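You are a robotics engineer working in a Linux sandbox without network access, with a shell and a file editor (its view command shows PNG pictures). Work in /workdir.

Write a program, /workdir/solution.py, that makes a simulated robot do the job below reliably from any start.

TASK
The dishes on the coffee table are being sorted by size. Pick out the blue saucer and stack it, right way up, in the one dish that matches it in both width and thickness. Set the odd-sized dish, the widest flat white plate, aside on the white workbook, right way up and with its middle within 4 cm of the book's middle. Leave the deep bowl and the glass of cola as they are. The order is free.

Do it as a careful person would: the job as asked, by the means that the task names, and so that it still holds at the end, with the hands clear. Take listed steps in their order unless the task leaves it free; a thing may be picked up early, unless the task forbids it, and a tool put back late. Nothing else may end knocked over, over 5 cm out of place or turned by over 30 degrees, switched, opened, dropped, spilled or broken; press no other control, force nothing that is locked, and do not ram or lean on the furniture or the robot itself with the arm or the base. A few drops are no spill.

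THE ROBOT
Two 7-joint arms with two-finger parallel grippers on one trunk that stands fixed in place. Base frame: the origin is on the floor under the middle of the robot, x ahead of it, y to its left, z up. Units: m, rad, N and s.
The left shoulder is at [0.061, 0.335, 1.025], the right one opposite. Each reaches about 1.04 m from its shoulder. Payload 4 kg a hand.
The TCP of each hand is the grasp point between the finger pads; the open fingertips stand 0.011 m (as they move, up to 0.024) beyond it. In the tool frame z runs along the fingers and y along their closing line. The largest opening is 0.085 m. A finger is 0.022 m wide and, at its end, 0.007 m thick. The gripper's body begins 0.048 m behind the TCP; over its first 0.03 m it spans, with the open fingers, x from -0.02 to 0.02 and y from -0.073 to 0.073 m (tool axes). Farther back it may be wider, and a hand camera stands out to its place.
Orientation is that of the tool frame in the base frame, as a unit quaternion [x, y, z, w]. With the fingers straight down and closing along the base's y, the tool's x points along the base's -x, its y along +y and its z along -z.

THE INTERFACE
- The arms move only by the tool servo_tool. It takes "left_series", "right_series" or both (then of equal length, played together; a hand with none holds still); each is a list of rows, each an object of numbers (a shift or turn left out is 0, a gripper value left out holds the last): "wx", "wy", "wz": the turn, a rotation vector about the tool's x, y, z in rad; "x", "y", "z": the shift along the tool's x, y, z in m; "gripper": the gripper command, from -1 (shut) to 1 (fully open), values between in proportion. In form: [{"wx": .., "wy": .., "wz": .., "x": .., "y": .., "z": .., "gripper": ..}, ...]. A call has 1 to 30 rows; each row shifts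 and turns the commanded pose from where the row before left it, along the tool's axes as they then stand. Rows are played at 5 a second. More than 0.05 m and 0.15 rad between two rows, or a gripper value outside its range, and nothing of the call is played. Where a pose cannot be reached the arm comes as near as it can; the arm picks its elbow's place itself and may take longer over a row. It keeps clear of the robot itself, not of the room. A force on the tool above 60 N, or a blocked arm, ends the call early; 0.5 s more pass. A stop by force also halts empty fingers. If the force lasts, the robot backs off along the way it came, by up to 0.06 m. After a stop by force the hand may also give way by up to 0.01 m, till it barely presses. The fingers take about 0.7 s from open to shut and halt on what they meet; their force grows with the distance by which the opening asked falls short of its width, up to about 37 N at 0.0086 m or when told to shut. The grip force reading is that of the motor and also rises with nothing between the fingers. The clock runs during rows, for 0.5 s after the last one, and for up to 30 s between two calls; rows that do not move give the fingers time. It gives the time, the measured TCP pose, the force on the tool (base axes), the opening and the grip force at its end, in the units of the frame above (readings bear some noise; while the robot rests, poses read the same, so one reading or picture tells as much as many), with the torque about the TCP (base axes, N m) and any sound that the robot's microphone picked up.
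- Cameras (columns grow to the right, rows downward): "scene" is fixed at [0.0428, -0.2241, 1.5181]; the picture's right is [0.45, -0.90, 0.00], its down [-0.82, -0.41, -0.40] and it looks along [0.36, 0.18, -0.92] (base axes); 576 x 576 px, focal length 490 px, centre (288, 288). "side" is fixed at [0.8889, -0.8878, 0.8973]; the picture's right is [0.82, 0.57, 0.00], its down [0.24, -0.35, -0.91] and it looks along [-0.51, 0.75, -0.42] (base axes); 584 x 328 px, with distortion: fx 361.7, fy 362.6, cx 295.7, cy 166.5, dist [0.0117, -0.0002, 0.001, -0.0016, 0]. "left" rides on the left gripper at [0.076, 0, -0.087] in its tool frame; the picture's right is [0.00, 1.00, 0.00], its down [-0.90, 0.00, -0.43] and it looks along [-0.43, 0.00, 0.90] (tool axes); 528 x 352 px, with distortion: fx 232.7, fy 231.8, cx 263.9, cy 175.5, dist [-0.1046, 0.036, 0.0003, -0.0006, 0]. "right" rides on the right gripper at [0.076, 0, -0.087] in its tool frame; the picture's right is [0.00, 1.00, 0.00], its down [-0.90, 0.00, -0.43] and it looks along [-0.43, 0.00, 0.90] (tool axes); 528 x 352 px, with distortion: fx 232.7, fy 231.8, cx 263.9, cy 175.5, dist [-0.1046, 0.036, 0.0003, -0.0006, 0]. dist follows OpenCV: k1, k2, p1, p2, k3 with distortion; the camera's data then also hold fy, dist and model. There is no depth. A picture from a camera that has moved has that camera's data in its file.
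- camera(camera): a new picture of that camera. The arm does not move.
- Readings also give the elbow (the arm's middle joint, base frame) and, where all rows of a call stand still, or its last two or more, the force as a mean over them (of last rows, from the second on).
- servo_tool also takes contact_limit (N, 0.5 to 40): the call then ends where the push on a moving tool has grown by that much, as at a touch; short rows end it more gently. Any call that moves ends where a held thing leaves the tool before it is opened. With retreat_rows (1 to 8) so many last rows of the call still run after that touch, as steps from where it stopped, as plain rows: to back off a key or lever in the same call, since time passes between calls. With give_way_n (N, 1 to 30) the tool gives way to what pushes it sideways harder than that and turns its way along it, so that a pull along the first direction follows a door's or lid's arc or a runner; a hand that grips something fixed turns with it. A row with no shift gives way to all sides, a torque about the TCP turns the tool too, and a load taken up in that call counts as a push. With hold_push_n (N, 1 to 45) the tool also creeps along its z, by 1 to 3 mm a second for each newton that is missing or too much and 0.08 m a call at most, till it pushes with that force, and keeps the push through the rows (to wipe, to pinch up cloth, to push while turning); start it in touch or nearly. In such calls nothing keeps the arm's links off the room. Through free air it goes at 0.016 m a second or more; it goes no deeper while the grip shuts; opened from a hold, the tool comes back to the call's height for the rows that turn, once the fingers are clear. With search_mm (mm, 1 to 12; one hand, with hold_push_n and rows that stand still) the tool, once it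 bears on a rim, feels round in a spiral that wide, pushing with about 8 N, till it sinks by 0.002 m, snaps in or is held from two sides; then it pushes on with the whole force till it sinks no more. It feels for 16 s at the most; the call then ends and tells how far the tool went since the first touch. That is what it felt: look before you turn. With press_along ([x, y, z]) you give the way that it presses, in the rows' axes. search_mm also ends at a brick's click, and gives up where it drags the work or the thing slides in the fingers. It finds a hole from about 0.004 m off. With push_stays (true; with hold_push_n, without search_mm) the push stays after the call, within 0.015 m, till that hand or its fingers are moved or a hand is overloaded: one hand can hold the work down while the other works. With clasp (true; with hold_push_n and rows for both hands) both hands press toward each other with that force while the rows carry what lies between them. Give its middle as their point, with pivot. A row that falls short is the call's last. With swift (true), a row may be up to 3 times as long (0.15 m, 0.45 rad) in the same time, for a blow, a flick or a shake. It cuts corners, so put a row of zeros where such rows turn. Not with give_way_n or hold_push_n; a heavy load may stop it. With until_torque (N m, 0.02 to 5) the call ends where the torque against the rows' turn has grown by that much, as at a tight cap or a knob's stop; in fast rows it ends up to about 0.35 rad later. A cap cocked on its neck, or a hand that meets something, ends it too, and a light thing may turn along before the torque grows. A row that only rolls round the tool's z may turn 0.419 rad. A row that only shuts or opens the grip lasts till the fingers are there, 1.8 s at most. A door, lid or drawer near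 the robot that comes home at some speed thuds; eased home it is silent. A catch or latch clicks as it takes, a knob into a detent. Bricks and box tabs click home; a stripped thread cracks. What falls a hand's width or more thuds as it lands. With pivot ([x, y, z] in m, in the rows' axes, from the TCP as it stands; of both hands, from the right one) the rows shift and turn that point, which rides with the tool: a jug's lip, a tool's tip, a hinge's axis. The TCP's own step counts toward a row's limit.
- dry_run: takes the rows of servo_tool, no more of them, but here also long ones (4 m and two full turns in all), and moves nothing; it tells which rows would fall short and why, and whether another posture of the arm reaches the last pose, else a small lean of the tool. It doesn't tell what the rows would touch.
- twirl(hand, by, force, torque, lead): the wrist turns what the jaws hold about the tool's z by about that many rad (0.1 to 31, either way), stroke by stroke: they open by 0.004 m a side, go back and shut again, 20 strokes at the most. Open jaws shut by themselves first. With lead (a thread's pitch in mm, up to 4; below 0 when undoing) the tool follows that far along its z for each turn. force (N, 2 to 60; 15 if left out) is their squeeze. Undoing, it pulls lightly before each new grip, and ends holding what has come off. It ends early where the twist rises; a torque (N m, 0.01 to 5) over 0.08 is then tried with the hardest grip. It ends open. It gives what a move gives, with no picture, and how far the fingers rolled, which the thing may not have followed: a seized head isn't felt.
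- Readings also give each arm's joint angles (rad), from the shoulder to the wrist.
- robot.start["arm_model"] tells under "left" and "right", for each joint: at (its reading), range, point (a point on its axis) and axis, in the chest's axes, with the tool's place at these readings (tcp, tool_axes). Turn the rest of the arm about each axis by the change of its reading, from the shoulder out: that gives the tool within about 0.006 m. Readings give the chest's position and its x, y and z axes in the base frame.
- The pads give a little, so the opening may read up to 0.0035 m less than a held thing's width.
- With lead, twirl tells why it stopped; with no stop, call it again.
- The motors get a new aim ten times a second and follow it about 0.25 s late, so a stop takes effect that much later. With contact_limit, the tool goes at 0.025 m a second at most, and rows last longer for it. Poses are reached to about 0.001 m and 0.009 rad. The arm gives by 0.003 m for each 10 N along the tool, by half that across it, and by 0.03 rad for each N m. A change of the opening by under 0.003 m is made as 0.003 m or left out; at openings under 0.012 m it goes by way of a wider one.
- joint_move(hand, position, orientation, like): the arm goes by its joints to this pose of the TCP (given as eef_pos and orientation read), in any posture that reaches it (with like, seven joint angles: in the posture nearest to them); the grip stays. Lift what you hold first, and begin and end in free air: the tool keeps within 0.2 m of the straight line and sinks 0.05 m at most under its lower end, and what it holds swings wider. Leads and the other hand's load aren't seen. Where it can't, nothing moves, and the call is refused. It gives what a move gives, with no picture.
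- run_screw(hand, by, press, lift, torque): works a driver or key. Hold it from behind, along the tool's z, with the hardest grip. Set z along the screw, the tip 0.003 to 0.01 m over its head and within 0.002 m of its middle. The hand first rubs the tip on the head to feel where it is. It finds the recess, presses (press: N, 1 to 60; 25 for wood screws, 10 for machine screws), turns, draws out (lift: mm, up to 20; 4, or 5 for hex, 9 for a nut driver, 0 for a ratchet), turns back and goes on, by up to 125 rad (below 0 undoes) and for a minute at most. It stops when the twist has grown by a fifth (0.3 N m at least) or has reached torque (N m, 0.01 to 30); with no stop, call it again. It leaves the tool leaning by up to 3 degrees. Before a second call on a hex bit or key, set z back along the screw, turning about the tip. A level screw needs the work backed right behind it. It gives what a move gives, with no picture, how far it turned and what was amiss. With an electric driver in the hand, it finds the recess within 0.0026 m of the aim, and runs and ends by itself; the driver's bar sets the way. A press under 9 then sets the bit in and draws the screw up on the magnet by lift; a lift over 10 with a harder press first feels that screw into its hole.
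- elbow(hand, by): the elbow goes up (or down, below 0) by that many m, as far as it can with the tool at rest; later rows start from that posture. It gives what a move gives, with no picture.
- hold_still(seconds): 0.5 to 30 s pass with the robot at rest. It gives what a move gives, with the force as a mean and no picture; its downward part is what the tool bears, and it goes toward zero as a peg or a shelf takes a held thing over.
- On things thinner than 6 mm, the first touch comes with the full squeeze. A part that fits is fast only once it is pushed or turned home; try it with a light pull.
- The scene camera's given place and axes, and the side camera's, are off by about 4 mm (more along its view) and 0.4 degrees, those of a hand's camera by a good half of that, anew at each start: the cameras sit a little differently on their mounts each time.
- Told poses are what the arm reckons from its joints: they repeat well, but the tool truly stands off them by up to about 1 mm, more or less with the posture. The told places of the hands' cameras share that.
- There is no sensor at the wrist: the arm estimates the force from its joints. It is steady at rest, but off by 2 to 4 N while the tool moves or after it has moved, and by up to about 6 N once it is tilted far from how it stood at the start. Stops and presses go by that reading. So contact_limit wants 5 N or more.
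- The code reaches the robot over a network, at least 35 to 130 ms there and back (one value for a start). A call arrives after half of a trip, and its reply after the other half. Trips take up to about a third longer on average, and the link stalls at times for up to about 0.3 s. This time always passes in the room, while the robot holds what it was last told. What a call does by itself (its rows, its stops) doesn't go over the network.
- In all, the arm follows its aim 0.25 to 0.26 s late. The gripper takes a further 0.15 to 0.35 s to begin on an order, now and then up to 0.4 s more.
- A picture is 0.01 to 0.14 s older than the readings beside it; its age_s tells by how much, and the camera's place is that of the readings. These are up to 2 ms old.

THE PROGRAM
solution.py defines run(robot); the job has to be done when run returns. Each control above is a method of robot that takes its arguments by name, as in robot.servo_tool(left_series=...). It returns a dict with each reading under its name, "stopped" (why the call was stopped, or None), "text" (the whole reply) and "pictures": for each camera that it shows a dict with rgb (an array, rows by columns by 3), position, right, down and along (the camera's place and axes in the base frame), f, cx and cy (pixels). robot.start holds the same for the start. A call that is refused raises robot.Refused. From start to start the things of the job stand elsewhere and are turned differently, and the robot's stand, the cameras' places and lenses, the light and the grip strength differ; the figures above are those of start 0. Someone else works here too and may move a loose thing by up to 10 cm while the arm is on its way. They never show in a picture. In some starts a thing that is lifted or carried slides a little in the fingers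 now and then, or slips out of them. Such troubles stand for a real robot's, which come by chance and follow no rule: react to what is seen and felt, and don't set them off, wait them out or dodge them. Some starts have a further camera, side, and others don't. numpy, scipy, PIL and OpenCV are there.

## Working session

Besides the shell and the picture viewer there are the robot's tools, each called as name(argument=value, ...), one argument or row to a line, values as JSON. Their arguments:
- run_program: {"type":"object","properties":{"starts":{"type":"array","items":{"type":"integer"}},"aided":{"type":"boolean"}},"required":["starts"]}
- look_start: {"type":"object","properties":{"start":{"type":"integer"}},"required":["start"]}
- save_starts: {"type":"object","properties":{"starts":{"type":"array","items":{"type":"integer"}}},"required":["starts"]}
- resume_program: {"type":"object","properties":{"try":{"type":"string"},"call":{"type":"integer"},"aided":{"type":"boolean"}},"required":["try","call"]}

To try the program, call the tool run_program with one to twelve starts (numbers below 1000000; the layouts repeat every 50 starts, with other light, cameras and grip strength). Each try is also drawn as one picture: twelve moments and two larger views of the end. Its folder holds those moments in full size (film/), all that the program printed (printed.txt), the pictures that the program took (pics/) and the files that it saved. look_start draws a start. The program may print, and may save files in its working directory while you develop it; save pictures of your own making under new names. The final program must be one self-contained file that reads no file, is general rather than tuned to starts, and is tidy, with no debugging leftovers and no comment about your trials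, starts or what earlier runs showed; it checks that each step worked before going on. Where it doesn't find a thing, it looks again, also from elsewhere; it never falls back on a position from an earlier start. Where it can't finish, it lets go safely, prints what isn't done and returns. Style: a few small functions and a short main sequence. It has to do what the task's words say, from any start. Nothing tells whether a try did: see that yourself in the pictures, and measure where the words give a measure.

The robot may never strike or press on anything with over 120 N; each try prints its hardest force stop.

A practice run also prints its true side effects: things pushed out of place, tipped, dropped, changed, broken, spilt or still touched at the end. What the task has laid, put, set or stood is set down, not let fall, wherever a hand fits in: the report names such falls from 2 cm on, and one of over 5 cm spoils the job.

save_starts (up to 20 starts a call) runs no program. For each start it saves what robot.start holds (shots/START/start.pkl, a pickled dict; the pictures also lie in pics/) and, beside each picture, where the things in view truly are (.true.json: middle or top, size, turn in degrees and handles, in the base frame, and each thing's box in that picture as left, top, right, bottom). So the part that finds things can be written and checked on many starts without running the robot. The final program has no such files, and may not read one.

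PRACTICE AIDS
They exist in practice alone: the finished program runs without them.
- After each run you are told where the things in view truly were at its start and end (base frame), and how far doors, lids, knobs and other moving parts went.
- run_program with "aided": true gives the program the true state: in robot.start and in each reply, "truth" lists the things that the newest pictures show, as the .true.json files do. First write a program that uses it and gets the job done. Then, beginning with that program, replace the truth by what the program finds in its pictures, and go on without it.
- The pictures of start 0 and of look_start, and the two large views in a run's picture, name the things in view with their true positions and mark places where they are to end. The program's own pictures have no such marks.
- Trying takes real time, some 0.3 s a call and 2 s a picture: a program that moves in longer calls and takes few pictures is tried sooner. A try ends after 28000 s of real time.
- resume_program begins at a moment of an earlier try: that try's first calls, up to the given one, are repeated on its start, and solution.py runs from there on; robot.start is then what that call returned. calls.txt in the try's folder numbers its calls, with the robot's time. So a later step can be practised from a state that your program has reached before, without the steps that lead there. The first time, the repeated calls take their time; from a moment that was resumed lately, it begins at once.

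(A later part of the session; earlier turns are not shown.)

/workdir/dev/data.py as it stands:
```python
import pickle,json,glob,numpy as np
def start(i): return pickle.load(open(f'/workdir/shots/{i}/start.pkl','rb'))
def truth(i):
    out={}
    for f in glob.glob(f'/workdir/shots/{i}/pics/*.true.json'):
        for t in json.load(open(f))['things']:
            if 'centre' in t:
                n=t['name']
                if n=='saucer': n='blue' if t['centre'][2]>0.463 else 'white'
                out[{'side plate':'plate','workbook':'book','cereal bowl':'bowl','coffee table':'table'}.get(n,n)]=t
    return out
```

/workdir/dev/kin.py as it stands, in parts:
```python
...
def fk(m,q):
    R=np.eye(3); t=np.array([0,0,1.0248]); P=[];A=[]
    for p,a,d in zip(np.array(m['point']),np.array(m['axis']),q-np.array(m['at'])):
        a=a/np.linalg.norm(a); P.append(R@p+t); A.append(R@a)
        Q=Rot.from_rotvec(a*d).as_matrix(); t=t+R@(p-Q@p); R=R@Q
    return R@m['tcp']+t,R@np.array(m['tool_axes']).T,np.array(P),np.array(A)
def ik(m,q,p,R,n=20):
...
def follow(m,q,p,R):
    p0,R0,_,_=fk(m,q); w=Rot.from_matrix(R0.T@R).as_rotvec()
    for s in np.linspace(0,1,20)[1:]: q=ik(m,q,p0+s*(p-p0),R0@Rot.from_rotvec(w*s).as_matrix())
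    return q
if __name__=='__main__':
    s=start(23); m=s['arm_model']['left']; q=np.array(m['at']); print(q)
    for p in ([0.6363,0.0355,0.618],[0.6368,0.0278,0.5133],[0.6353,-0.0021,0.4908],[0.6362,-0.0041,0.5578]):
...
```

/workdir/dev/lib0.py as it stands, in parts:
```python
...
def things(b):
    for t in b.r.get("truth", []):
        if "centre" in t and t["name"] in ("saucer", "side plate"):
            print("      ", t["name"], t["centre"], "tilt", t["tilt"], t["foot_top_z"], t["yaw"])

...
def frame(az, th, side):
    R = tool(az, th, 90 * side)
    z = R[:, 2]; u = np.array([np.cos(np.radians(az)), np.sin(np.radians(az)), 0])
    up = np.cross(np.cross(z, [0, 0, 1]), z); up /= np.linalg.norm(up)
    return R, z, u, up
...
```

View /tmp/a.png

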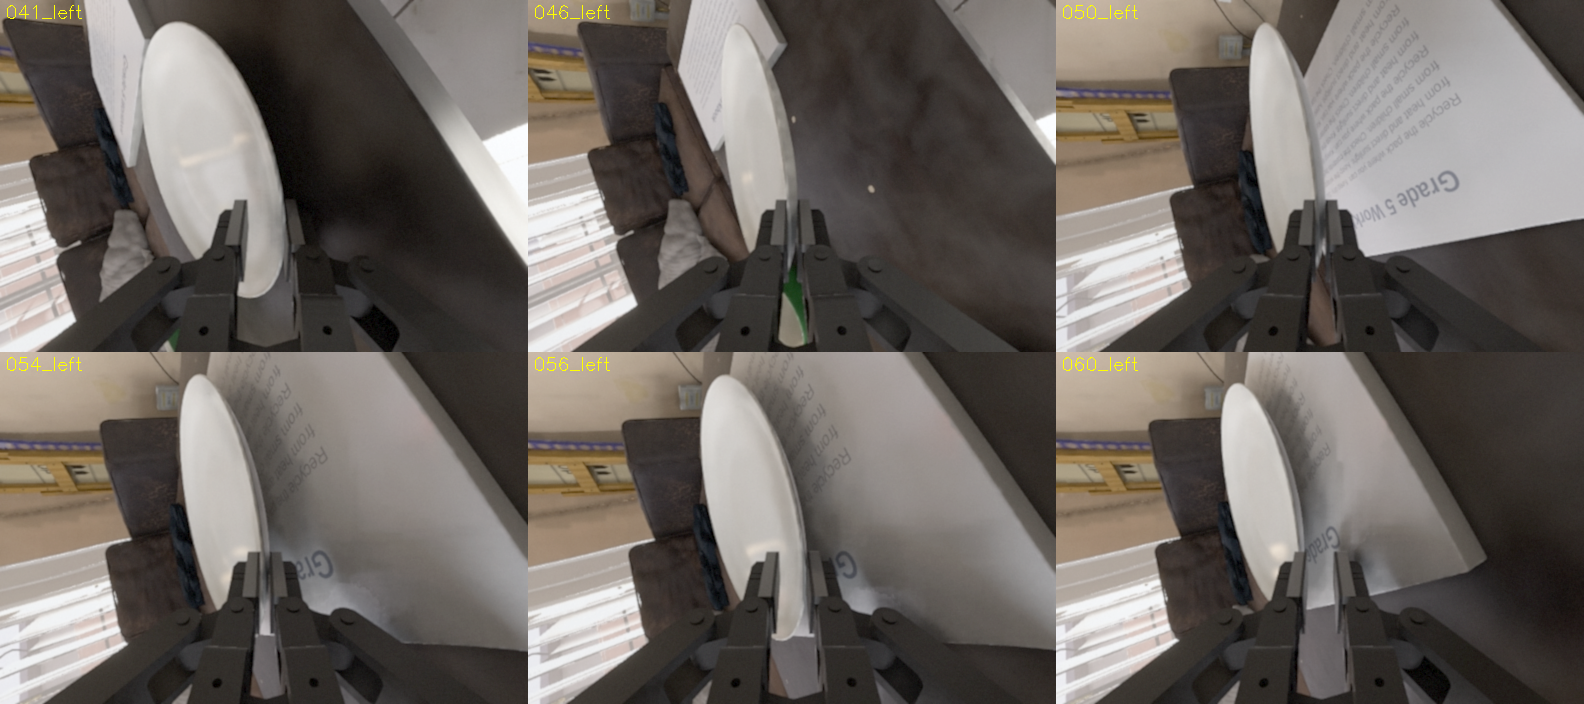

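```bash
cd /workdir/dev; cat > p_head.py <<'EOF'
"""Stack the blue saucer in its twin, then set the wide plate on the workbook.

The things are found by fitting their outlines to the edges in the pictures. A dish is taken by its
rim, with the fingers slanting down and the lower one slid in under the rim.
"""
from dataclasses import dataclass, field, replace

import cv2
import numpy as np
from scipy.optimize import least_squares
from scipy.spatial.transform import Rotation

UP = np.array([0.0, 0.0, 1.0])
TABLE = 0.45
HANDS = {"left": 1, "right": -1}


# ---------------------------------------------------------------- the things

@dataclass(frozen=True)
class Shape:
    half: tuple             # a dish's radius, or half the length and width of the book
    height: float
    profile: tuple = ()     # a dish's upper face: (radius, height) pairs
    foot: float = 0.0       # radius of a dish's foot
    wall: float = 0.0       # slope of a dish's wall


SAUCER = Shape((0.075,), 0.020, ((0.035, 0.006), (0.040, 0.009), (0.075, 0.020)), 0.034, np.radians(17))
PLATE = Shape((0.100,), 0.020, ((0.066, 0.006), (0.071, 0.0095), (0.100, 0.020)), 0.066, np.radians(23))
BOWL = Shape((0.075,), 0.068)
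BOOK = Shape((0.1485, 0.105), 0.014)
SHAPES = {"blue saucer": SAUCER, "plate": PLATE, "bowl": BOWL, "white saucer": SAUCER, "workbook": BOOK}


@dataclass
class Thing:
    name: str
    centre: np.ndarray      # middle of the rim, or of the book's cover
    lean: np.ndarray = field(default_factory=lambda: np.zeros(2))   # x and y of the upward normal
    yaw: float = 0.0
    score: float = 0.0

    @property
    def shape(self):
        return SHAPES[self.name]

    @property
    def axes(self):
        normal = np.append(self.lean, np.sqrt(max(1 - self.lean @ self.lean, 0.01)))
        first = np.cross([-np.sin(self.yaw), np.cos(self.yaw), 0], normal)
        first /= np.linalg.norm(first)
        return np.column_stack([first, np.cross(normal, first), normal])


def apart(a, b):
    return np.linalg.norm(a.centre[:2] - b.centre[:2])


def relief(things, points):
    """Height of what lies on the table under each point. The bowl is given a wide berth."""
    top = np.full(points.shape[:-1], TABLE)
    for thing in things:
        shape, offset = thing.shape, points[..., :2] - thing.centre[:2]
        height = thing.centre[2] - offset @ thing.lean
        radius = np.linalg.norm(offset, axis=-1)
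        if shape is BOOK:
            inside = (np.abs(offset @ thing.axes[:2, :2]) < np.add(shape.half, 0.004)).all(-1)
        elif shape is BOWL:
            inside, height = radius < shape.half[0] + 0.02, height + 0.015
        else:
            inside = radius < shape.half[0] + 0.003
            height = height - shape.height + np.interp(radius, *zip(*shape.profile))
        top = np.where(inside, np.maximum(top, height), top)
    return top

EOF
cat > p_move.py <<'EOF'

# ---------------------------------------------------------------- the hand's ways
# A stance is the TCP's x, y and z, the fingers' heading and their pitch below the level. Grip axes
# point left, from the lower finger to the upper one, and along the fingers. The camera sits on
# the left for side 1 and on the right for side -1.

TIP = 0.024
PICK_PITCH, CARRY_PITCH = np.radians(48), np.radians(31)
PICK_GAP, RELEASE_GAP = 0.020, 0.014
BITE, NUDGE = 0.021, 0.009      # rim between the pads; how far the lower pad may push the dish
CLEARANCE = 0.025               # under a carried dish


def grip_axes(stance):
    heading, pitch = stance[..., 3], stance[..., 4]
    left = np.stack([-np.sin(heading), np.cos(heading), 0 * heading], -1)
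    along = np.stack([np.cos(heading) * np.cos(pitch), np.sin(heading) * np.cos(pitch), -np.sin(pitch)], -1)
    return np.stack([left, np.cross(along, left), along], -1)


def placed(points, stance):
    """Points given in grip axes, in the base frame."""
    return stance[..., None, :3] + points @ np.swapaxes(grip_axes(stance), -1, -2)


def hand_points(side, gap):
    """The underside of the hand, in grip axes: lower finger, knuckle, body, camera and wrist."""
    back = np.array([0, 0.007, 0.015, 0.023, 0.031, 0.039, 0.046, 0.058, 0.070, 0.082, 0.093])
    below = np.interp(back, [0, 0.007, 0.031, 0.046, 0.093], [0.0062, 0.012, 0.013, 0.029, 0.056])
    finger = [(x, -gap / 2 - d, TIP - s) for s, d in zip(back, below) for x in (-0.011, 0, 0.011)]
    body = [(side * x, -0.05, z) for x in (-0.05, 0, 0.05, 0.1) for z in (-0.14, -0.18, -0.22)]
    camera = [(side * x, -0.025, z) for x in (0.05, 0.08, 0.11) for z in (-0.06, -0.09, -0.12)]
    return np.array(finger + body + camera)


def dish_points(dish):
    """The underside of a dish: its rim and its foot."""
    angle = np.linspace(0, 2 * np.pi, 24, endpoint=False)
    ring = np.column_stack([np.cos(angle), np.sin(angle), 0 * angle])
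    shape = dish.shape
    return np.vstack([ring * shape.half[0] - 0.003 * UP, ring * shape.foot - shape.height * UP])


@dataclass
class Hold:
    """How a dish sits in the hand: its centre and axes, in grip axes."""
    dish: Thing
    centre: np.ndarray
    axes: np.ndarray

    @classmethod
    def expected(cls, dish):
        cos, sin = np.cos(dish.shape.wall), np.sin(dish.shape.wall)
        axes = np.array([[0, 1, 0], [sin, 0, cos], [cos, 0, -sin]])
        return cls(dish, [0, 0, TIP - BITE] + axes @ [dish.shape.half[0], 0, 0.0015], axes)

    @property
    def points(self):
        return self.centre + dish_points(self.dish) @ self.axes.T


def sunk(points, stance, things):
    """How far each stance has to rise for the points to clear the things."""
    points = placed(points, stance)
    return (relief(things, points) - points[..., 2]).max(-1)


def way_in(dish, others, heading, side):
    """Stances that slide the lower finger under the rim, and the bite that they give (0: no way in)."""
    ahead = np.array([np.cos(heading), np.sin(heading), 0])
    inward = ahead - UP * (ahead[:2] @ dish.lean)
    rim = dish.centre - dish.shape.half[0] * inward / np.linalg.norm(inward)
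    edge = rim[2] - 0.001 - 0.011 * abs(np.cross(ahead, np.append(dish.lean, 0))[2])
    past, slope = np.arange(-0.030, 0.036, 0.002), np.tan(PICK_PITCH)
    tips = rim + np.outer(past, ahead)
    tips[:, 2] = edge - np.minimum((past + 0.009) * slope, BITE * np.sin(PICK_PITCH))
    way = np.column_stack([tips, np.full((len(past), 2), (heading, PICK_PITCH))])
    way[:, :3] = placed(np.array([[0, PICK_GAP / 2, -TIP]]), way)[:, 0]
    rise = np.maximum(sunk(hand_points(side, PICK_GAP), way, others), 0)
    way[:, 2] += rise
    under = edge - tips[:, 2] - rise
    end = np.argmax(past - under / slope >= NUDGE)
    enters = under[(past >= -0.001) & (past <= past[end])].min(initial=1) > 0.002
    return way[:end + 1], enters * max(under[end], 0) / np.sin(PICK_PITCH)


def way_down(hold, target, others, heading, side):
    """Stances that set the dish on the target's middle (the first) and draw the opened fingers out."""
    ahead = np.array([np.cos(heading), np.sin(heading), 0, 0, 0])
    stance = np.array([0, 0, 0, heading, CARRY_PITCH])
    stance[:3] = target.centre - placed(hold.centre[None], stance)[0]
    way = stance + np.outer(0.002 - np.arange(0, 0.040, 0.003), ahead)
    way[:, 2] += sunk(hand_points(side, RELEASE_GAP), way, others) + 0.0015
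    way[:, 2] = np.maximum.accumulate(way[::-1, 2])[::-1]
    return way


def way_over(hold, start, end, others, side):
    """Stances that carry the dish low and straight from over one stance's place to over the other's."""
    way = np.linspace(start, end, 16)
    way[:, 4] = CARRY_PITCH
    centres = placed(hold.centre[None], way)[:, 0]
    way[:, :2] += (np.linspace(centres[0], centres[-1], len(way)) - centres)[:, :2]
    way[:, 2] = TABLE
    way[:, 2] += sunk(np.vstack([hold.points, hand_points(side, 0)]), way, others).max() + CLEARANCE
    return way


def standing_off(stance):
    """Where the hand waits and looks before it reaches in."""
    return stance + [-0.02 * np.cos(stance[3]), -0.02 * np.sin(stance[3]), 0.045, 0, 0]


# ---------------------------------------------------------------- choosing arm and headings

def forward(model, joints):
    """Tool place, tool axes, joint points and joint axes for many sets of joint angles."""
    turn, shift = np.tile(np.eye(3), (len(joints), 1, 1)), np.tile(model["chest"], (len(joints), 1))
    points, axes = [], []
    for point, axis, change in zip(model["point"], model["axis"], (joints - model["at"]).T):
        points.append(turn @ point + shift)
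        axes.append(turn @ axis)
        turn = turn @ Rotation.from_rotvec(np.outer(change, axis)).as_matrix()
        shift = points[-1] - turn @ point
    return turn @ model["tcp"] + shift, turn @ model["tool_axes"].T, np.stack(points, 1), np.stack(axes, 1)


def links(tcp, tool, points):
    """Points along the forearm and the hand."""
    fore, hand = np.linspace(points[:, 3], points[:, 5], 5), np.linspace(points[:, 5], tcp, 6)[1:5]
    return np.swapaxes(np.concatenate([fore, hand, [tcp + tool @ [0.07, 0, -0.19]]]), 0, 1)


def strain(model, joints, ways, side, other_arm):
    """Follows the ways with the arm's model; the cost is high near a joint's end or the robot itself."""
    low, high = model["range"].T
    joints, worst = np.tile(joints, (len(ways), 1)), np.zeros(len(ways))
    for stance in np.swapaxes(ways, 0, 1):
        aim = grip_axes(stance) * [side, side, 1]
        for _ in range(2):
            tcp, tool, points, axes = forward(model, joints)
            miss = np.hstack([stance[:, :3] - tcp, Rotation.from_matrix(aim @ np.swapaxes(tool, 1, 2)).as_rotvec()])
            gain = np.concatenate([np.cross(axes, tcp[:, None] - points), axes], 2)
            step = np.linalg.solve(np.swapaxes(gain, 1, 2) @ gain + 1e-4 * np.eye(6), miss[..., None])
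            joints = np.clip(joints + (gain @ step)[..., 0], low, high)
        body = links(tcp, tool, points)
        beam = np.linalg.norm(np.maximum(np.abs(body - [0.03, 0, 0.71]) - [0.12, 0.46, 0.035], 0), axis=2)
        trunk = np.linalg.norm(np.maximum(np.abs(body[:, 2:] - [0.03, 0, 0.55]) - [0.08, 0.38, 0.55], 0), axis=2)
        other = np.linalg.norm(body[:, :, None] - other_arm, axis=3).min((1, 2)) - 0.08
        room = np.minimum.reduce([beam.min(1), trunk.min(1), other])
        margin = np.minimum(joints - low, high - joints).min(1)
        cost = np.maximum(0.35 - margin, 0) / 0.03 + np.maximum(0.12 - room, 0) / 0.005
        worst = np.maximum(worst, cost + 20 * (np.linalg.norm(miss[:, :3], axis=1) > 0.02))
    return worst


def exposure(stance, side, things):
    """Cost of a stance that puts the hand beyond the outermost things, or on the far side of the dish."""
    camera, wrist = placed(np.array([[0.09 * side, 0, -0.09], [0, 0, -0.31]]), stance)
    span = [thing.centre[1] for thing in things]
    outside = max(wrist[1] - max(span) - 0.02, min(span) - wrist[1] - 0.02, 0)
    return outside / 0.015 + max(wrist[0] - stance[0], 0) / 0.015 + max(camera[0] - stance[0], 0) / 0.04


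def headings(around, reach):
    return around + np.radians(np.arange(-reach, reach + 1, 15))


def landings(hold, target, others, side, around):
    """Ways down onto the target, each with its cost."""
    ways = [way_down(hold, target, others, heading, side) for heading in headings(around, 135)]
    lowest = min(way[0, 2] for way in ways)
    costs = [exposure(way[0], side, others) + (way[0, 2] - lowest) / 0.002 + abs(way[0, 3] - around) for way in ways]
    return [(cost, way) for cost, way in zip(costs, ways) if cost < 25]


def plan_pick(arms, dish, target, others):
    """The arm, camera side and heading that suit both the pick and the set-down; None if none does."""
    hold, best = Hold.expected(dish), (25, None)
    for side in (1, -1):
        picks = []
        for heading in headings(side * np.pi / 2, 300):
            way, bite = way_in(dish, others, heading, side)
            cost = exposure(way[-1], side, others + [dish]) + (BITE - bite) / 0.0015
            if bite > 0.006 and cost < 20:
                picks.append((cost + 0.4 * abs(heading - side * np.pi / 2), way))
        for arm in arms.values():
            ...
EOF
```

```text
(no output)
```

```bash
cd /workdir/dev; python3 - <<'EOF'
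s=open('p_move.py').read()
s=s[:s.index('def headings(around')]
s+='''def transit(start, end):
    """From the hand's post to a slanted stance: it turns upright first, and slants on the way down."""
    middle = np.append((start[:3] + end[:3]) / 2, (end[3], np.pi / 2))
    middle[2] = start[2] - 0.06
    return np.vstack([np.linspace(start, middle, 10), np.linspace(middle, end, 7)[1:]])


def way_up(hold, stance, others, side):
    """Where the dish is lifted to; the hand flattens as it rises, so the dish stays nearly level."""
    return way_over(hold, stance, stance, others, side)[0]


def landings(hold, target, others, side):
    """Ways down onto the target from all round, each with its cost."""
    ways = [way_down(hold, target, others, heading, side) for heading in np.radians(np.arange(0, 360, 15))]
    lowest = min(way[0, 2] for way in ways)
    costs = [exposure(way[0], side, others) + (way[0, 2] - lowest) / 0.002 for way in ways]
    return sorted(zip(costs, ways), key=lambda landing: landing[0])[:12]


def deliveries(hold, start, ends, others, side):
    """For each landing: its cost, the way down, and the whole way from start until the hand is clear."""
    for cost, down in ends:
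        turn = (down[0, 3] - start[3] + np.pi) % (2 * np.pi) - np.pi
        down = down + [0, 0, 0, start[3] + turn - down[0, 3], 0]
        over = way_over(hold, start, down[0], others, side)
        extra = abs(turn) + (over[0, 2] - TABLE) / 0.01
        yield cost + extra, down, np.vstack([over, over[-1] + 0.04 * np.append(UP, (0, 0)), down[0], standing_off(down[-1])])


def plan_pick(arms, dish, target, others):
    """The arm, camera side and heading that suit both the pick and the set-down; None if none does."""
    hold, best = Hold.expected(dish), (WORST, None)
    for side in (1, -1):
        ends, options = landings(hold, target, others, side), []
        for turn in np.radians(np.arange(-300, 301, 15)):
            way, bite = way_in(dish, others, side * np.pi / 2 + turn, side)
            cost = exposure(way[-1], side, others + [dish]) + (BITE - bite) / 0.0015 + 0.4 * abs(turn)
            if bite > 0.006 and cost < 25:
                options += [(cost + more, np.vstack([standing_off(way[0]), way[-1], rest]))
                            for more, _, rest in deliveries(hold, way[-1], ends, others, side)]
        for arm, other in (arms, arms[::-1]) if options else ():
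            start = arm.stance(side, side * np.pi / 2)
            ways = np.array([np.vstack([transit(start, way[0]), way]) for _, way in options])
            costs = strain(arm.model, arm.joints, ways, side, other.links()) + [cost for cost, _ in options]
            if costs.min() < best[0]:
                best = costs.min(), (arm, side, options[costs.argmin()][1][0, 3])
    return best[1]


def plan_landing(arm, other, hold, target, others):
    """The best way down from where the hand now holds the dish."""
    ends = landings(hold, target, others, arm.side)
    costs, downs, ways = zip(*deliveries(hold, arm.now, ends, others, arm.side))
    return downs[np.argmin(strain(arm.model, arm.joints, np.array(ways), arm.side, other.links()) + costs)]

'''
s=s.replace("CLEARANCE = 0.025 ","WORST = 60                      # cost above which a plan is not tried\nCLEARANCE = 0.025 ")
open('p_move.py','w').write(s)
EOF
cat > t_plan.py <<'EOF'
import sys,time
from data import *
exec(open('p_head.py').read()+open('p_move.py').read().replace("    return best[1]\n","    return best\n").replace("options[costs.argmin()][1][0, 3])","options[costs.argmin()][1][0, 3],ways[costs.argmin()],costs.min()-options[costs.argmin()][0])"))
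import kin
class A:
    def __init__(s,st,hand,p):
        m=st['arm_model'][hand]; s.hand=hand
        s.model={k:np.array(v) for k,v in m.items()}; s.model['chest']=np.array(st['chest position']); s.model['axis']/=np.linalg.norm(s.model['axis'],axis=1)[:,None]
        s.p=np.array(p); s.joints=kin.follow(m,np.array(m['at']),s.p,np.diag([-1.,1,-1]))
    def stance(s,side,h): return np.r_[s.p,h,np.pi/2]
    def links(s):
        t,R,P,_=forward(s.model,s.joints[None]); return np.vstack([links(t,R,P)[0],t])
rng=np.random.default_rng(int(sys.argv[1])); J=float(sys.argv[2])
for i in range(30):
    T=truth(i); st=start(i)
    j=lambda:np.r_[rng.uniform(-J,J,2),0]
    c=lambda n,dz:np.array(T[n]['centre'])+[0,0,dz]
    d=j()*.6
    th=dict(blue=Thing('blue saucer',c('blue',.01)+d),plate=Thing('plate',c('plate',.01)+d),white=Thing('white saucer',c('white',.01)+j()*[1,.3,0]),bowl=Thing('bowl',c('bowl',.034)),book=Thing('workbook',c('book',.007)+j()*[1,.3,0],yaw=np.radians(T['book']['yaw'])))
    p=th['plate'].centre
    arms=[A(st,h,[np.clip(p[0],.42,.6),s*.33+.6*p[1],.85]) for h,s in HANDS.items()]
    out=f"{i} {p[:2].round(2)} w{th['white'].centre[:2].round(2)} b{th['book'].centre[:2].round(2)}"
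    for a,b in (('blue','white'),('plate','book')):
        t=time.time(); cost,pl=plan_pick(arms,th[a],th[b],[v for k,v in th.items() if k!=a])
        out+=f" | {cost:5.1f} "+(f"st {pl[4]:4.1f} {pl[0].hand:5} {pl[1]:2} {np.degrees(pl[2]):4.0f}>{np.degrees(pl[3][-1,3]):4.0f} h{pl[3][25,2]-.45:.3f}" if pl else 'NONE')+f" {time.time()-t:.1f}s"
        th['blue']=Thing('blue saucer',th['white'].centre+[0,0,.006])
    print(out)
EOF
python3 t_plan.py 0 0
```

```text
0 [ 0.45 -0.01] w[0.39 0.26] b[ 0.48 -0.36] |  11.2 st  1.0 right  1   75>  90 h0.091 1.7s |  19.2 st 10.1 left  -1  -60> -60 h0.082 1.6s
1 [0.56 0.02] w[0.52 0.24] b[ 0.73 -0.34] |   9.9 st  0.0 right  1   60>  60 h0.091 1.7s |  10.1 st  0.0 right  1   60>   0 h0.082 1.6s
2 [0.5  0.09] w[0.58 0.49] b[ 0.58 -0.26] |  15.6 st  0.0 left  -1  -90> -15 h0.091 1.5s |   9.0 st  0.1 left  -1  -90> -90 h0.082 1.3s
3 [ 0.38 -0.03] w[0.35 0.31] b[ 0.54 -0.37] |  20.0 st 10.2 right  1   75>  75 h0.090 1.5s |  20.8 st 11.6 left  -1  -75> -60 h0.082 1.4s
4 [0.5 0.2] w[0.46 0.58] b[ 0.66 -0.13] |  15.2 st  0.0 left  -1 -300>-270 h0.090 1.7s |   9.1 st  0.0 left  -1  -90> -75 h0.082 1.5s
5 [ 0.56 -0.03] w[0.59 0.36] b[ 0.66 -0.33] |  13.8 st  3.8 right  1   45>  45 h0.091 1.5s |  10.8 st  1.7 left  -1  -45> -45 h0.082 1.4s
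6 [0.55 0.13] w[0.52 0.51] b[ 0.67 -0.2 ] |  14.6 st  0.3 left  -1 -300>-285 h0.090 1.7s |   9.1 st  0.0 left  -1  -90> -75 h0.082 1.6s
7 [ 0.49 -0.03] w[0.49 0.31] b[ 0.63 -0.36] |  16.5 st  6.1 left   1   45>  60 h0.091 1.7s |  12.9 st  3.6 left  -1  -60> -45 h0.082 1.6s
8 [ 0.55 -0.09] w[0.56 0.33] b[ 0.58 -0.42] |  14.5 st  4.5 right  1   45>  45 h0.090 1.7s |  13.6 st  4.5 right -1  -60> -60 h0.082 1.6s
9 [ 0.56 -0.08] w[0.57 0.14] b[ 0.58 -0.38] |  13.3 st  3.2 right  1   45>  45 h0.091 1.7s |   9.2 st  0.1 left  -1  -45> -45 h0.082 1.7s
10 [0.45 0.21] w[0.4  0.43] b[ 0.54 -0.14] |  13.0 st  2.9 right  1   60>  75 h0.090 1.8s |  12.4 st  0.0 left  -1  -90> -90 h0.082 1.6s
11 [ 0.56 -0.08] w[0.6  0.28] b[ 0.66 -0.36] |  12.4 st  2.3 right  1   45>  45 h0.090 1.6s |   9.2 st  0.0 left  -1  -45> -45 h0.082 1.3s
12 [0.45 0.  ] w[0.42 0.39] b[ 0.51 -0.26] |  22.9 st 12.6 left   1   45>  60 h0.091 1.5s |  10.5 st  1.5 left  -1  -75> -75 h0.082 1.4s
13 [ 0.53 -0.03] w[0.54 0.24] b[ 0.62 -0.38] |  10.0 st  0.0 right  1   60>  60 h0.091 1.6s |  11.1 st  1.9 right -1  -45> -45 h0.082 1.5s
14 [0.5  0.14] w[0.5  0.35] b[ 0.64 -0.19] |  11.8 st  1.5 right  1   45>  60 h0.091 1.6s |  14.3 st  4.0 left  -1  -60> -60 h0.082 1.5s
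15 [ 0.57 -0.03] w[0.57 0.25] b[ 0.61 -0.32] |  12.5 st  2.4 right  1   45>  45 h0.091 1.8s |  12.0 st  2.8 left  -1  -45> -45 h0.082 1.5s
16 [0.45 0.04] w[0.46 0.4 ] b[ 0.51 -0.3 ] |  16.2 st  6.3 right  1   60>  60 h0.091 1.7s |  19.2 st 10.1 left  -1  -60> -60 h0.082 1.5s
17 [0.32 0.02] w[0.42 0.42] b[ 0.34 -0.25] |  15.8 st  5.8 right  1   90>  75 h0.091 1.7s |  32.7 st 23.8 left  -1  -90> -90 h0.082 1.5s
18 [ 0.5  -0.14] w[0.44 0.25] b[ 0.61 -0.46] |   9.7 st  0.0 right  1   90>  90 h0.091 1.7s |  13.4 st  0.9 right  1  300> 300 h0.082 1.7s
19 [ 0.34 -0.03] w[0.3  0.36] b[ 0.39 -0.37] |  30.3 st 20.5 right  1   75>  75 h0.090 1.7s |  13.7 st  4.6 left  -1  -90> -75 h0.082 1.6s
20 [ 0.5  -0.09] w[0.45 0.27] b[ 0.55 -0.38] |  18.0 st  7.6 right  1   45>  60 h0.091 1.7s |  13.6 st  4.5 right -1  -60> -60 h0.082 1.5s
21 [ 0.39 -0.03] w[0.42 0.37] b[ 0.55 -0.32] |  16.7 st  6.9 right  1   75>  75 h0.091 1.7s |  17.5 st  8.5 left  -1  -75> -75 h0.082 1.5s
22 [0.5  0.21] w[0.49 0.59] b[ 0.6  -0.12] |  15.1 st  0.0 left  -1 -300>-270 h0.090 1.6s |   8.9 st  0.0 left  -1  -90> -90 h0.082 1.4s
23 [ 0.64 -0.08] w[0.62 0.22] b[ 0.76 -0.32] |  12.7 st  1.4 left  -1  -45>  30 h0.091 1.6s |  14.0 st  4.2 right  1   30>  -0 h0.082 1.4s
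24 [ 0.5  -0.08] w[0.58 0.24] b[ 0.61 -0.42] |   9.7 st  0.0 right  1   90>  90 h0.091 1.6s |  16.4 st  3.9 right  1  300> 300 h0.082 1.5s
25 [ 0.37 -0.03] w[0.4  0.18] b[ 0.46 -0.38] |  29.2 st  9.6 right -1 -255>-270 h0.091 1.6s |  25.0 st 12.8 left  -1  -75> -75 h0.082 1.4s
26 [ 0.5  -0.28] w[0.44 0.01] b[ 0.65 -0.61] |  10.1 st  0.3 right  1   90>  90 h0.091 1.7s |  13.1 st  2.7 right  1   90>   0 h0.082 1.6s
27 [ 0.47 -0.03] w[0.47 0.26] b[ 0.61 -0.34] |  20.6 st 10.4 left   1   45>  60 h0.090 1.6s |  14.7 st  5.7 left  -1  -60> -60 h0.082 1.4s
28 [ 0.55 -0.08] w[0.64 0.27] b[ 0.67 -0.35] |  20.1 st  2.7 left  -1  -45>  45 h0.147 1.5s |   9.3 st  0.0 left  -1  -60> -45 h0.082 1.4s
29 [ 0.33 -0.03] w[0.35 0.3 ] b[ 0.35 -0.32] |  33.3 st 23.6 right  1   90>  90 h0.091 1.7s |  31.8 st 23.0 left  -1  -90> -90 h0.082 1.5s
```

```bash
cd /workdir; ls; ls dev runs; cat dev/p_head.py; cat dev/p_move.py
```

```text
dev
pics
runs
shots
solution.py
start0
dev:
data.py
e1.py
e2.py
e3.py
e4.py
e5.py
kin.py
lib0.py
mont.py
p_head.py
p_move.py
rect.py
t_plan.py
tri.py

runs:
003_start23
004_start23
005_start23
006_start23
007_start23
"""Stack the blue saucer in its twin, then set the wide plate on the workbook.

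The things are found by fitting their outlines to the edges in the pictures. A dish is taken by its
rim, with the fingers slanting down and the lower one slid in under the rim.
"""
from dataclasses import dataclass, field, replace

import cv2
import numpy as np
from scipy.optimize import least_squares
from scipy.spatial.transform import Rotation

UP = np.array([0.0, 0.0, 1.0])
TABLE = 0.45
HANDS = {"left": 1, "right": -1}


# ---------------------------------------------------------------- the things

@dataclass(frozen=True)
class Shape:
    half: tuple             # a dish's radius, or half the length and width of the book
    height: float
    profile: tuple = ()     # a dish's upper face: (radius, height) pairs
    foot: float = 0.0       # radius of a dish's foot
    wall: float = 0.0       # slope of a dish's wall


SAUCER = Shape((0.075,), 0.020, ((0.035, 0.006), (0.040, 0.009), (0.075, 0.020)), 0.034, np.radians(17))
PLATE = Shape((0.100,), 0.020, ((0.066, 0.006), (0.071, 0.0095), (0.100, 0.020)), 0.066, np.radians(23))
BOWL = Shape((0.075,), 0.068)
BOOK = Shape((0.1485, 0.105), 0.014)
SHAPES = {"blue saucer": SAUCER, "plate": PLATE, "bowl": BOWL, "white saucer": SAUCER, "workbook": BOOK}


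@dataclass
class Thing:
    name: str
    centre: np.ndarray      # middle of the rim, or of the book's cover
    lean: np.ndarray = field(default_factory=lambda: np.zeros(2))   # x and y of the upward normal
    yaw: float = 0.0
    score: float = 0.0

    @property
    def shape(self):
        return SHAPES[self.name]

    @property
    def axes(self):
        normal = np.append(self.lean, np.sqrt(max(1 - self.lean @ self.lean, 0.01)))
        first = np.cross([-np.sin(self.yaw), np.cos(self.yaw), 0], normal)
        first /= np.linalg.norm(first)
        return np.column_stack([first, np.cross(normal, first), normal])


def apart(a, b):
    return np.linalg.norm(a.centre[:2] - b.centre[:2])


def relief(things, points):
    """Height of what lies on the table under each point. The bowl is given a wide berth."""
    top = np.full(points.shape[:-1], TABLE)
    for thing in things:
        shape, offset = thing.shape, points[..., :2] - thing.centre[:2]
        height = thing.centre[2] - offset @ thing.lean
        radius = np.linalg.norm(offset, axis=-1)
        if shape is BOOK:
            inside = (np.abs(offset @ thing.axes[:2, :2]) < np.add(shape.half, 0.004)).all(-1)
        elif shape is BOWL:
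            inside, height = radius < shape.half[0] + 0.02, height + 0.015
        else:
            inside = radius < shape.half[0] + 0.003
            height = height - shape.height + np.interp(radius, *zip(*shape.profile))
        top = np.where(inside, np.maximum(top, height), top)
    return top


# ---------------------------------------------------------------- the hand's ways
# A stance is the TCP's x, y and z, the fingers' heading and their pitch below the level. Grip axes
# point left, from the lower finger to the upper one, and along the fingers. The camera sits on
# the left for side 1 and on the right for side -1.

TIP = 0.024
PICK_PITCH, CARRY_PITCH = np.radians(48), np.radians(31)
PICK_GAP, RELEASE_GAP = 0.020, 0.014
BITE, NUDGE = 0.021, 0.009      # rim between the pads; how far the lower pad may push the dish
WORST = 60                      # cost above which a plan is not tried
CLEARANCE = 0.025               # under a carried dish


def grip_axes(stance):
    heading, pitch = stance[..., 3], stance[..., 4]
    left = np.stack([-np.sin(heading), np.cos(heading), 0 * heading], -1)
    along = np.stack([np.cos(heading) * np.cos(pitch), np.sin(heading) * np.cos(pitch), -np.sin(pitch)], -1)
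    return np.stack([left, np.cross(along, left), along], -1)


def placed(points, stance):
    """Points given in grip axes, in the base frame."""
    return stance[..., None, :3] + points @ np.swapaxes(grip_axes(stance), -1, -2)


def hand_points(side, gap):
    """The underside of the hand, in grip axes: lower finger, knuckle, body, camera and wrist."""
    back = np.array([0, 0.007, 0.015, 0.023, 0.031, 0.039, 0.046, 0.058, 0.070, 0.082, 0.093])
    below = np.interp(back, [0, 0.007, 0.031, 0.046, 0.093], [0.0062, 0.012, 0.013, 0.029, 0.056])
    finger = [(x, -gap / 2 - d, TIP - s) for s, d in zip(back, below) for x in (-0.011, 0, 0.011)]
    body = [(side * x, -0.05, z) for x in (-0.05, 0, 0.05, 0.1) for z in (-0.14, -0.18, -0.22)]
    camera = [(side * x, -0.025, z) for x in (0.05, 0.08, 0.11) for z in (-0.06, -0.09, -0.12)]
    return np.array(finger + body + camera)


def dish_points(dish):
    """The underside of a dish: its rim and its foot."""
    angle = np.linspace(0, 2 * np.pi, 24, endpoint=False)
    ring = np.column_stack([np.cos(angle), np.sin(angle), 0 * angle])
    shape = dish.shape
    return np.vstack([ring * shape.half[0] - 0.003 * UP, ring * shape.foot - shape.height * UP])


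@dataclass
class Hold:
    """How a dish sits in the hand: its centre and axes, in grip axes."""
    dish: Thing
    centre: np.ndarray
    axes: np.ndarray

    @classmethod
    def expected(cls, dish):
        cos, sin = np.cos(dish.shape.wall), np.sin(dish.shape.wall)
        axes = np.array([[0, 1, 0], [sin, 0, cos], [cos, 0, -sin]])
        return cls(dish, [0, 0, TIP - BITE] + axes @ [dish.shape.half[0], 0, 0.0015], axes)

    @property
    def points(self):
        return self.centre + dish_points(self.dish) @ self.axes.T


def sunk(points, stance, things):
    """How far each stance has to rise for the points to clear the things."""
    points = placed(points, stance)
    return (relief(things, points) - points[..., 2]).max(-1)


def way_in(dish, others, heading, side):
    """Stances that slide the lower finger under the rim, and the bite that they give (0: no way in)."""
    ahead = np.array([np.cos(heading), np.sin(heading), 0])
    inward = ahead - UP * (ahead[:2] @ dish.lean)
    rim = dish.centre - dish.shape.half[0] * inward / np.linalg.norm(inward)
    edge = rim[2] - 0.001 - 0.011 * abs(np.cross(ahead, np.append(dish.lean, 0))[2])
    past, slope = np.arange(-0.030, 0.036, 0.002), np.tan(PICK_PITCH)
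    tips = rim + np.outer(past, ahead)
    tips[:, 2] = edge - np.minimum((past + 0.009) * slope, BITE * np.sin(PICK_PITCH))
    way = np.column_stack([tips, np.full((len(past), 2), (heading, PICK_PITCH))])
    way[:, :3] = placed(np.array([[0, PICK_GAP / 2, -TIP]]), way)[:, 0]
    rise = np.maximum(sunk(hand_points(side, PICK_GAP), way, others), 0)
    way[:, 2] += rise
    under = edge - tips[:, 2] - rise
    end = np.argmax(past - under / slope >= NUDGE)
    enters = under[(past >= -0.001) & (past <= past[end])].min(initial=1) > 0.002
    return way[:end + 1], enters * max(under[end], 0) / np.sin(PICK_PITCH)


def way_down(hold, target, others, heading, side):
    """Stances that set the dish on the target's middle (the first) and draw the opened fingers out."""
    ahead = np.array([np.cos(heading), np.sin(heading), 0, 0, 0])
    stance = np.array([0, 0, 0, heading, CARRY_PITCH])
    stance[:3] = target.centre - placed(hold.centre[None], stance)[0]
    way = stance + np.outer(0.002 - np.arange(0, 0.040, 0.003), ahead)
    way[:, 2] += sunk(hand_points(side, RELEASE_GAP), way, others) + 0.0015
    way[:, 2] = np.maximum.accumulate(way[::-1, 2])[::-1]
    return way


def way_over(hold, start, end, others, side):
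    """Stances that carry the dish low and straight from over one stance's place to over the other's."""
    way = np.linspace(start, end, 16)
    way[:, 4] = CARRY_PITCH
    centres = placed(hold.centre[None], way)[:, 0]
    way[:, :2] += (np.linspace(centres[0], centres[-1], len(way)) - centres)[:, :2]
    way[:, 2] = TABLE
    way[:, 2] += sunk(np.vstack([hold.points, hand_points(side, 0)]), way, others).max() + CLEARANCE
    return way


def standing_off(stance):
    """Where the hand waits and looks before it reaches in."""
    return stance + [-0.02 * np.cos(stance[3]), -0.02 * np.sin(stance[3]), 0.045, 0, 0]


# ---------------------------------------------------------------- choosing arm and headings

def forward(model, joints):
    """Tool place, tool axes, joint points and joint axes for many sets of joint angles."""
    turn, shift = np.tile(np.eye(3), (len(joints), 1, 1)), np.tile(model["chest"], (len(joints), 1))
    points, axes = [], []
    for point, axis, change in zip(model["point"], model["axis"], (joints - model["at"]).T):
        points.append(turn @ point + shift)
        axes.append(turn @ axis)
        turn = turn @ Rotation.from_rotvec(np.outer(change, axis)).as_matrix()
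        shift = points[-1] - turn @ point
    return turn @ model["tcp"] + shift, turn @ model["tool_axes"].T, np.stack(points, 1), np.stack(axes, 1)


def links(tcp, tool, points):
    """Points along the forearm and the hand."""
    fore, hand = np.linspace(points[:, 3], points[:, 5], 5), np.linspace(points[:, 5], tcp, 6)[1:5]
    return np.swapaxes(np.concatenate([fore, hand, [tcp + tool @ [0.07, 0, -0.19]]]), 0, 1)


def strain(model, joints, ways, side, other_arm):
    """Follows the ways with the arm's model; the cost is high near a joint's end or the robot itself."""
    low, high = model["range"].T
    joints, worst = np.tile(joints, (len(ways), 1)), np.zeros(len(ways))
    for stance in np.swapaxes(ways, 0, 1):
        aim = grip_axes(stance) * [side, side, 1]
        for _ in range(2):
            tcp, tool, points, axes = forward(model, joints)
            miss = np.hstack([stance[:, :3] - tcp, Rotation.from_matrix(aim @ np.swapaxes(tool, 1, 2)).as_rotvec()])
            gain = np.concatenate([np.cross(axes, tcp[:, None] - points), axes], 2)
            step = np.linalg.solve(np.swapaxes(gain, 1, 2) @ gain + 1e-4 * np.eye(6), miss[..., None])
            joints = np.clip(joints + (gain @ step)[..., 0], low, high)
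        body = links(tcp, tool, points)
        beam = np.linalg.norm(np.maximum(np.abs(body - [0.03, 0, 0.71]) - [0.12, 0.46, 0.035], 0), axis=2)
        trunk = np.linalg.norm(np.maximum(np.abs(body[:, 2:] - [0.03, 0, 0.55]) - [0.08, 0.38, 0.55], 0), axis=2)
        other = np.linalg.norm(body[:, :, None] - other_arm, axis=3).min((1, 2)) - 0.08
        room = np.minimum.reduce([beam.min(1), trunk.min(1), other])
        margin = np.minimum(joints - low, high - joints).min(1)
        cost = np.maximum(0.35 - margin, 0) / 0.03 + np.maximum(0.12 - room, 0) / 0.005
        worst = np.maximum(worst, cost + 20 * (np.linalg.norm(miss[:, :3], axis=1) > 0.02))
    return worst


def exposure(stance, side, things):
    """Cost of a stance that puts the hand beyond the outermost things, or on the far side of the dish."""
    camera, wrist = placed(np.array([[0.09 * side, 0, -0.09], [0, 0, -0.31]]), stance)
    span = [thing.centre[1] for thing in things]
    outside = max(wrist[1] - max(span) - 0.02, min(span) - wrist[1] - 0.02, 0)
    return outside / 0.015 + max(wrist[0] - stance[0], 0) / 0.015 + max(camera[0] - stance[0], 0) / 0.04


def transit(start, end):
    """From the hand's post to a slanted stance: it turns upright first, and slants on the way down."""
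    middle = np.append((start[:3] + end[:3]) / 2, (end[3], np.pi / 2))
    middle[2] = start[2] - 0.06
    return np.vstack([np.linspace(start, middle, 10), np.linspace(middle, end, 7)[1:]])


def way_up(hold, stance, others, side):
    """Where the dish is lifted to; the hand flattens as it rises, so the dish stays nearly level."""
    return way_over(hold, stance, stance, others, side)[0]


def landings(hold, target, others, side):
    """Ways down onto the target from all round, each with its cost."""
    ways = [way_down(hold, target, others, heading, side) for heading in np.radians(np.arange(0, 360, 15))]
    lowest = min(way[0, 2] for way in ways)
    costs = [exposure(way[0], side, others) + (way[0, 2] - lowest) / 0.002 for way in ways]
    return sorted(zip(costs, ways), key=lambda landing: landing[0])[:12]


def deliveries(hold, start, ends, others, side):
    """For each landing: its cost, the way down, and the whole way from start until the hand is clear."""
    for cost, down in ends:
        turn = (down[0, 3] - start[3] + np.pi) % (2 * np.pi) - np.pi
        down = down + [0, 0, 0, start[3] + turn - down[0, 3], 0]
        over = way_over(hold, start, down[0], others, side)
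        extra = abs(turn) + (over[0, 2] - TABLE) / 0.01
        yield cost + extra, down, np.vstack([over, over[-1] + 0.04 * np.append(UP, (0, 0)), down[0], standing_off(down[-1])])


def plan_pick(arms, dish, target, others):
    """The arm, camera side and heading that suit both the pick and the set-down; None if none does."""
    hold, best = Hold.expected(dish), (WORST, None)
    for side in (1, -1):
        ends, options = landings(hold, target, others, side), []
        for turn in np.radians(np.arange(-300, 301, 15)):
            way, bite = way_in(dish, others, side * np.pi / 2 + turn, side)
            cost = exposure(way[-1], side, others + [dish]) + (BITE - bite) / 0.0015 + 0.4 * abs(turn)
            if bite > 0.006 and cost < 25:
                options += [(cost + more, np.vstack([standing_off(way[0]), way[-1], rest]))
                            for more, _, rest in deliveries(hold, way[-1], ends, others, side)]
        for arm, other in (arms, arms[::-1]) if options else ():
            start = arm.stance(side, side * np.pi / 2)
            ways = np.array([np.vstack([transit(start, way[0]), way]) for _, way in options])
            costs = strain(arm.model, arm.joints, ways, side, other.links()) + [cost for cost, _ in options]
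            if costs.min() < best[0]:
                best = costs.min(), (arm, side, options[costs.argmin()][1][0, 3])
    return best[1]


def plan_landing(arm, other, hold, target, others):
    """The best way down from where the hand now holds the dish."""
    ends = landings(hold, target, others, arm.side)
    costs, downs, ways = zip(*deliveries(hold, arm.now, ends, others, arm.side))
    return downs[np.argmin(strain(arm.model, arm.joints, np.array(ways), arm.side, other.links()) + costs)]
```

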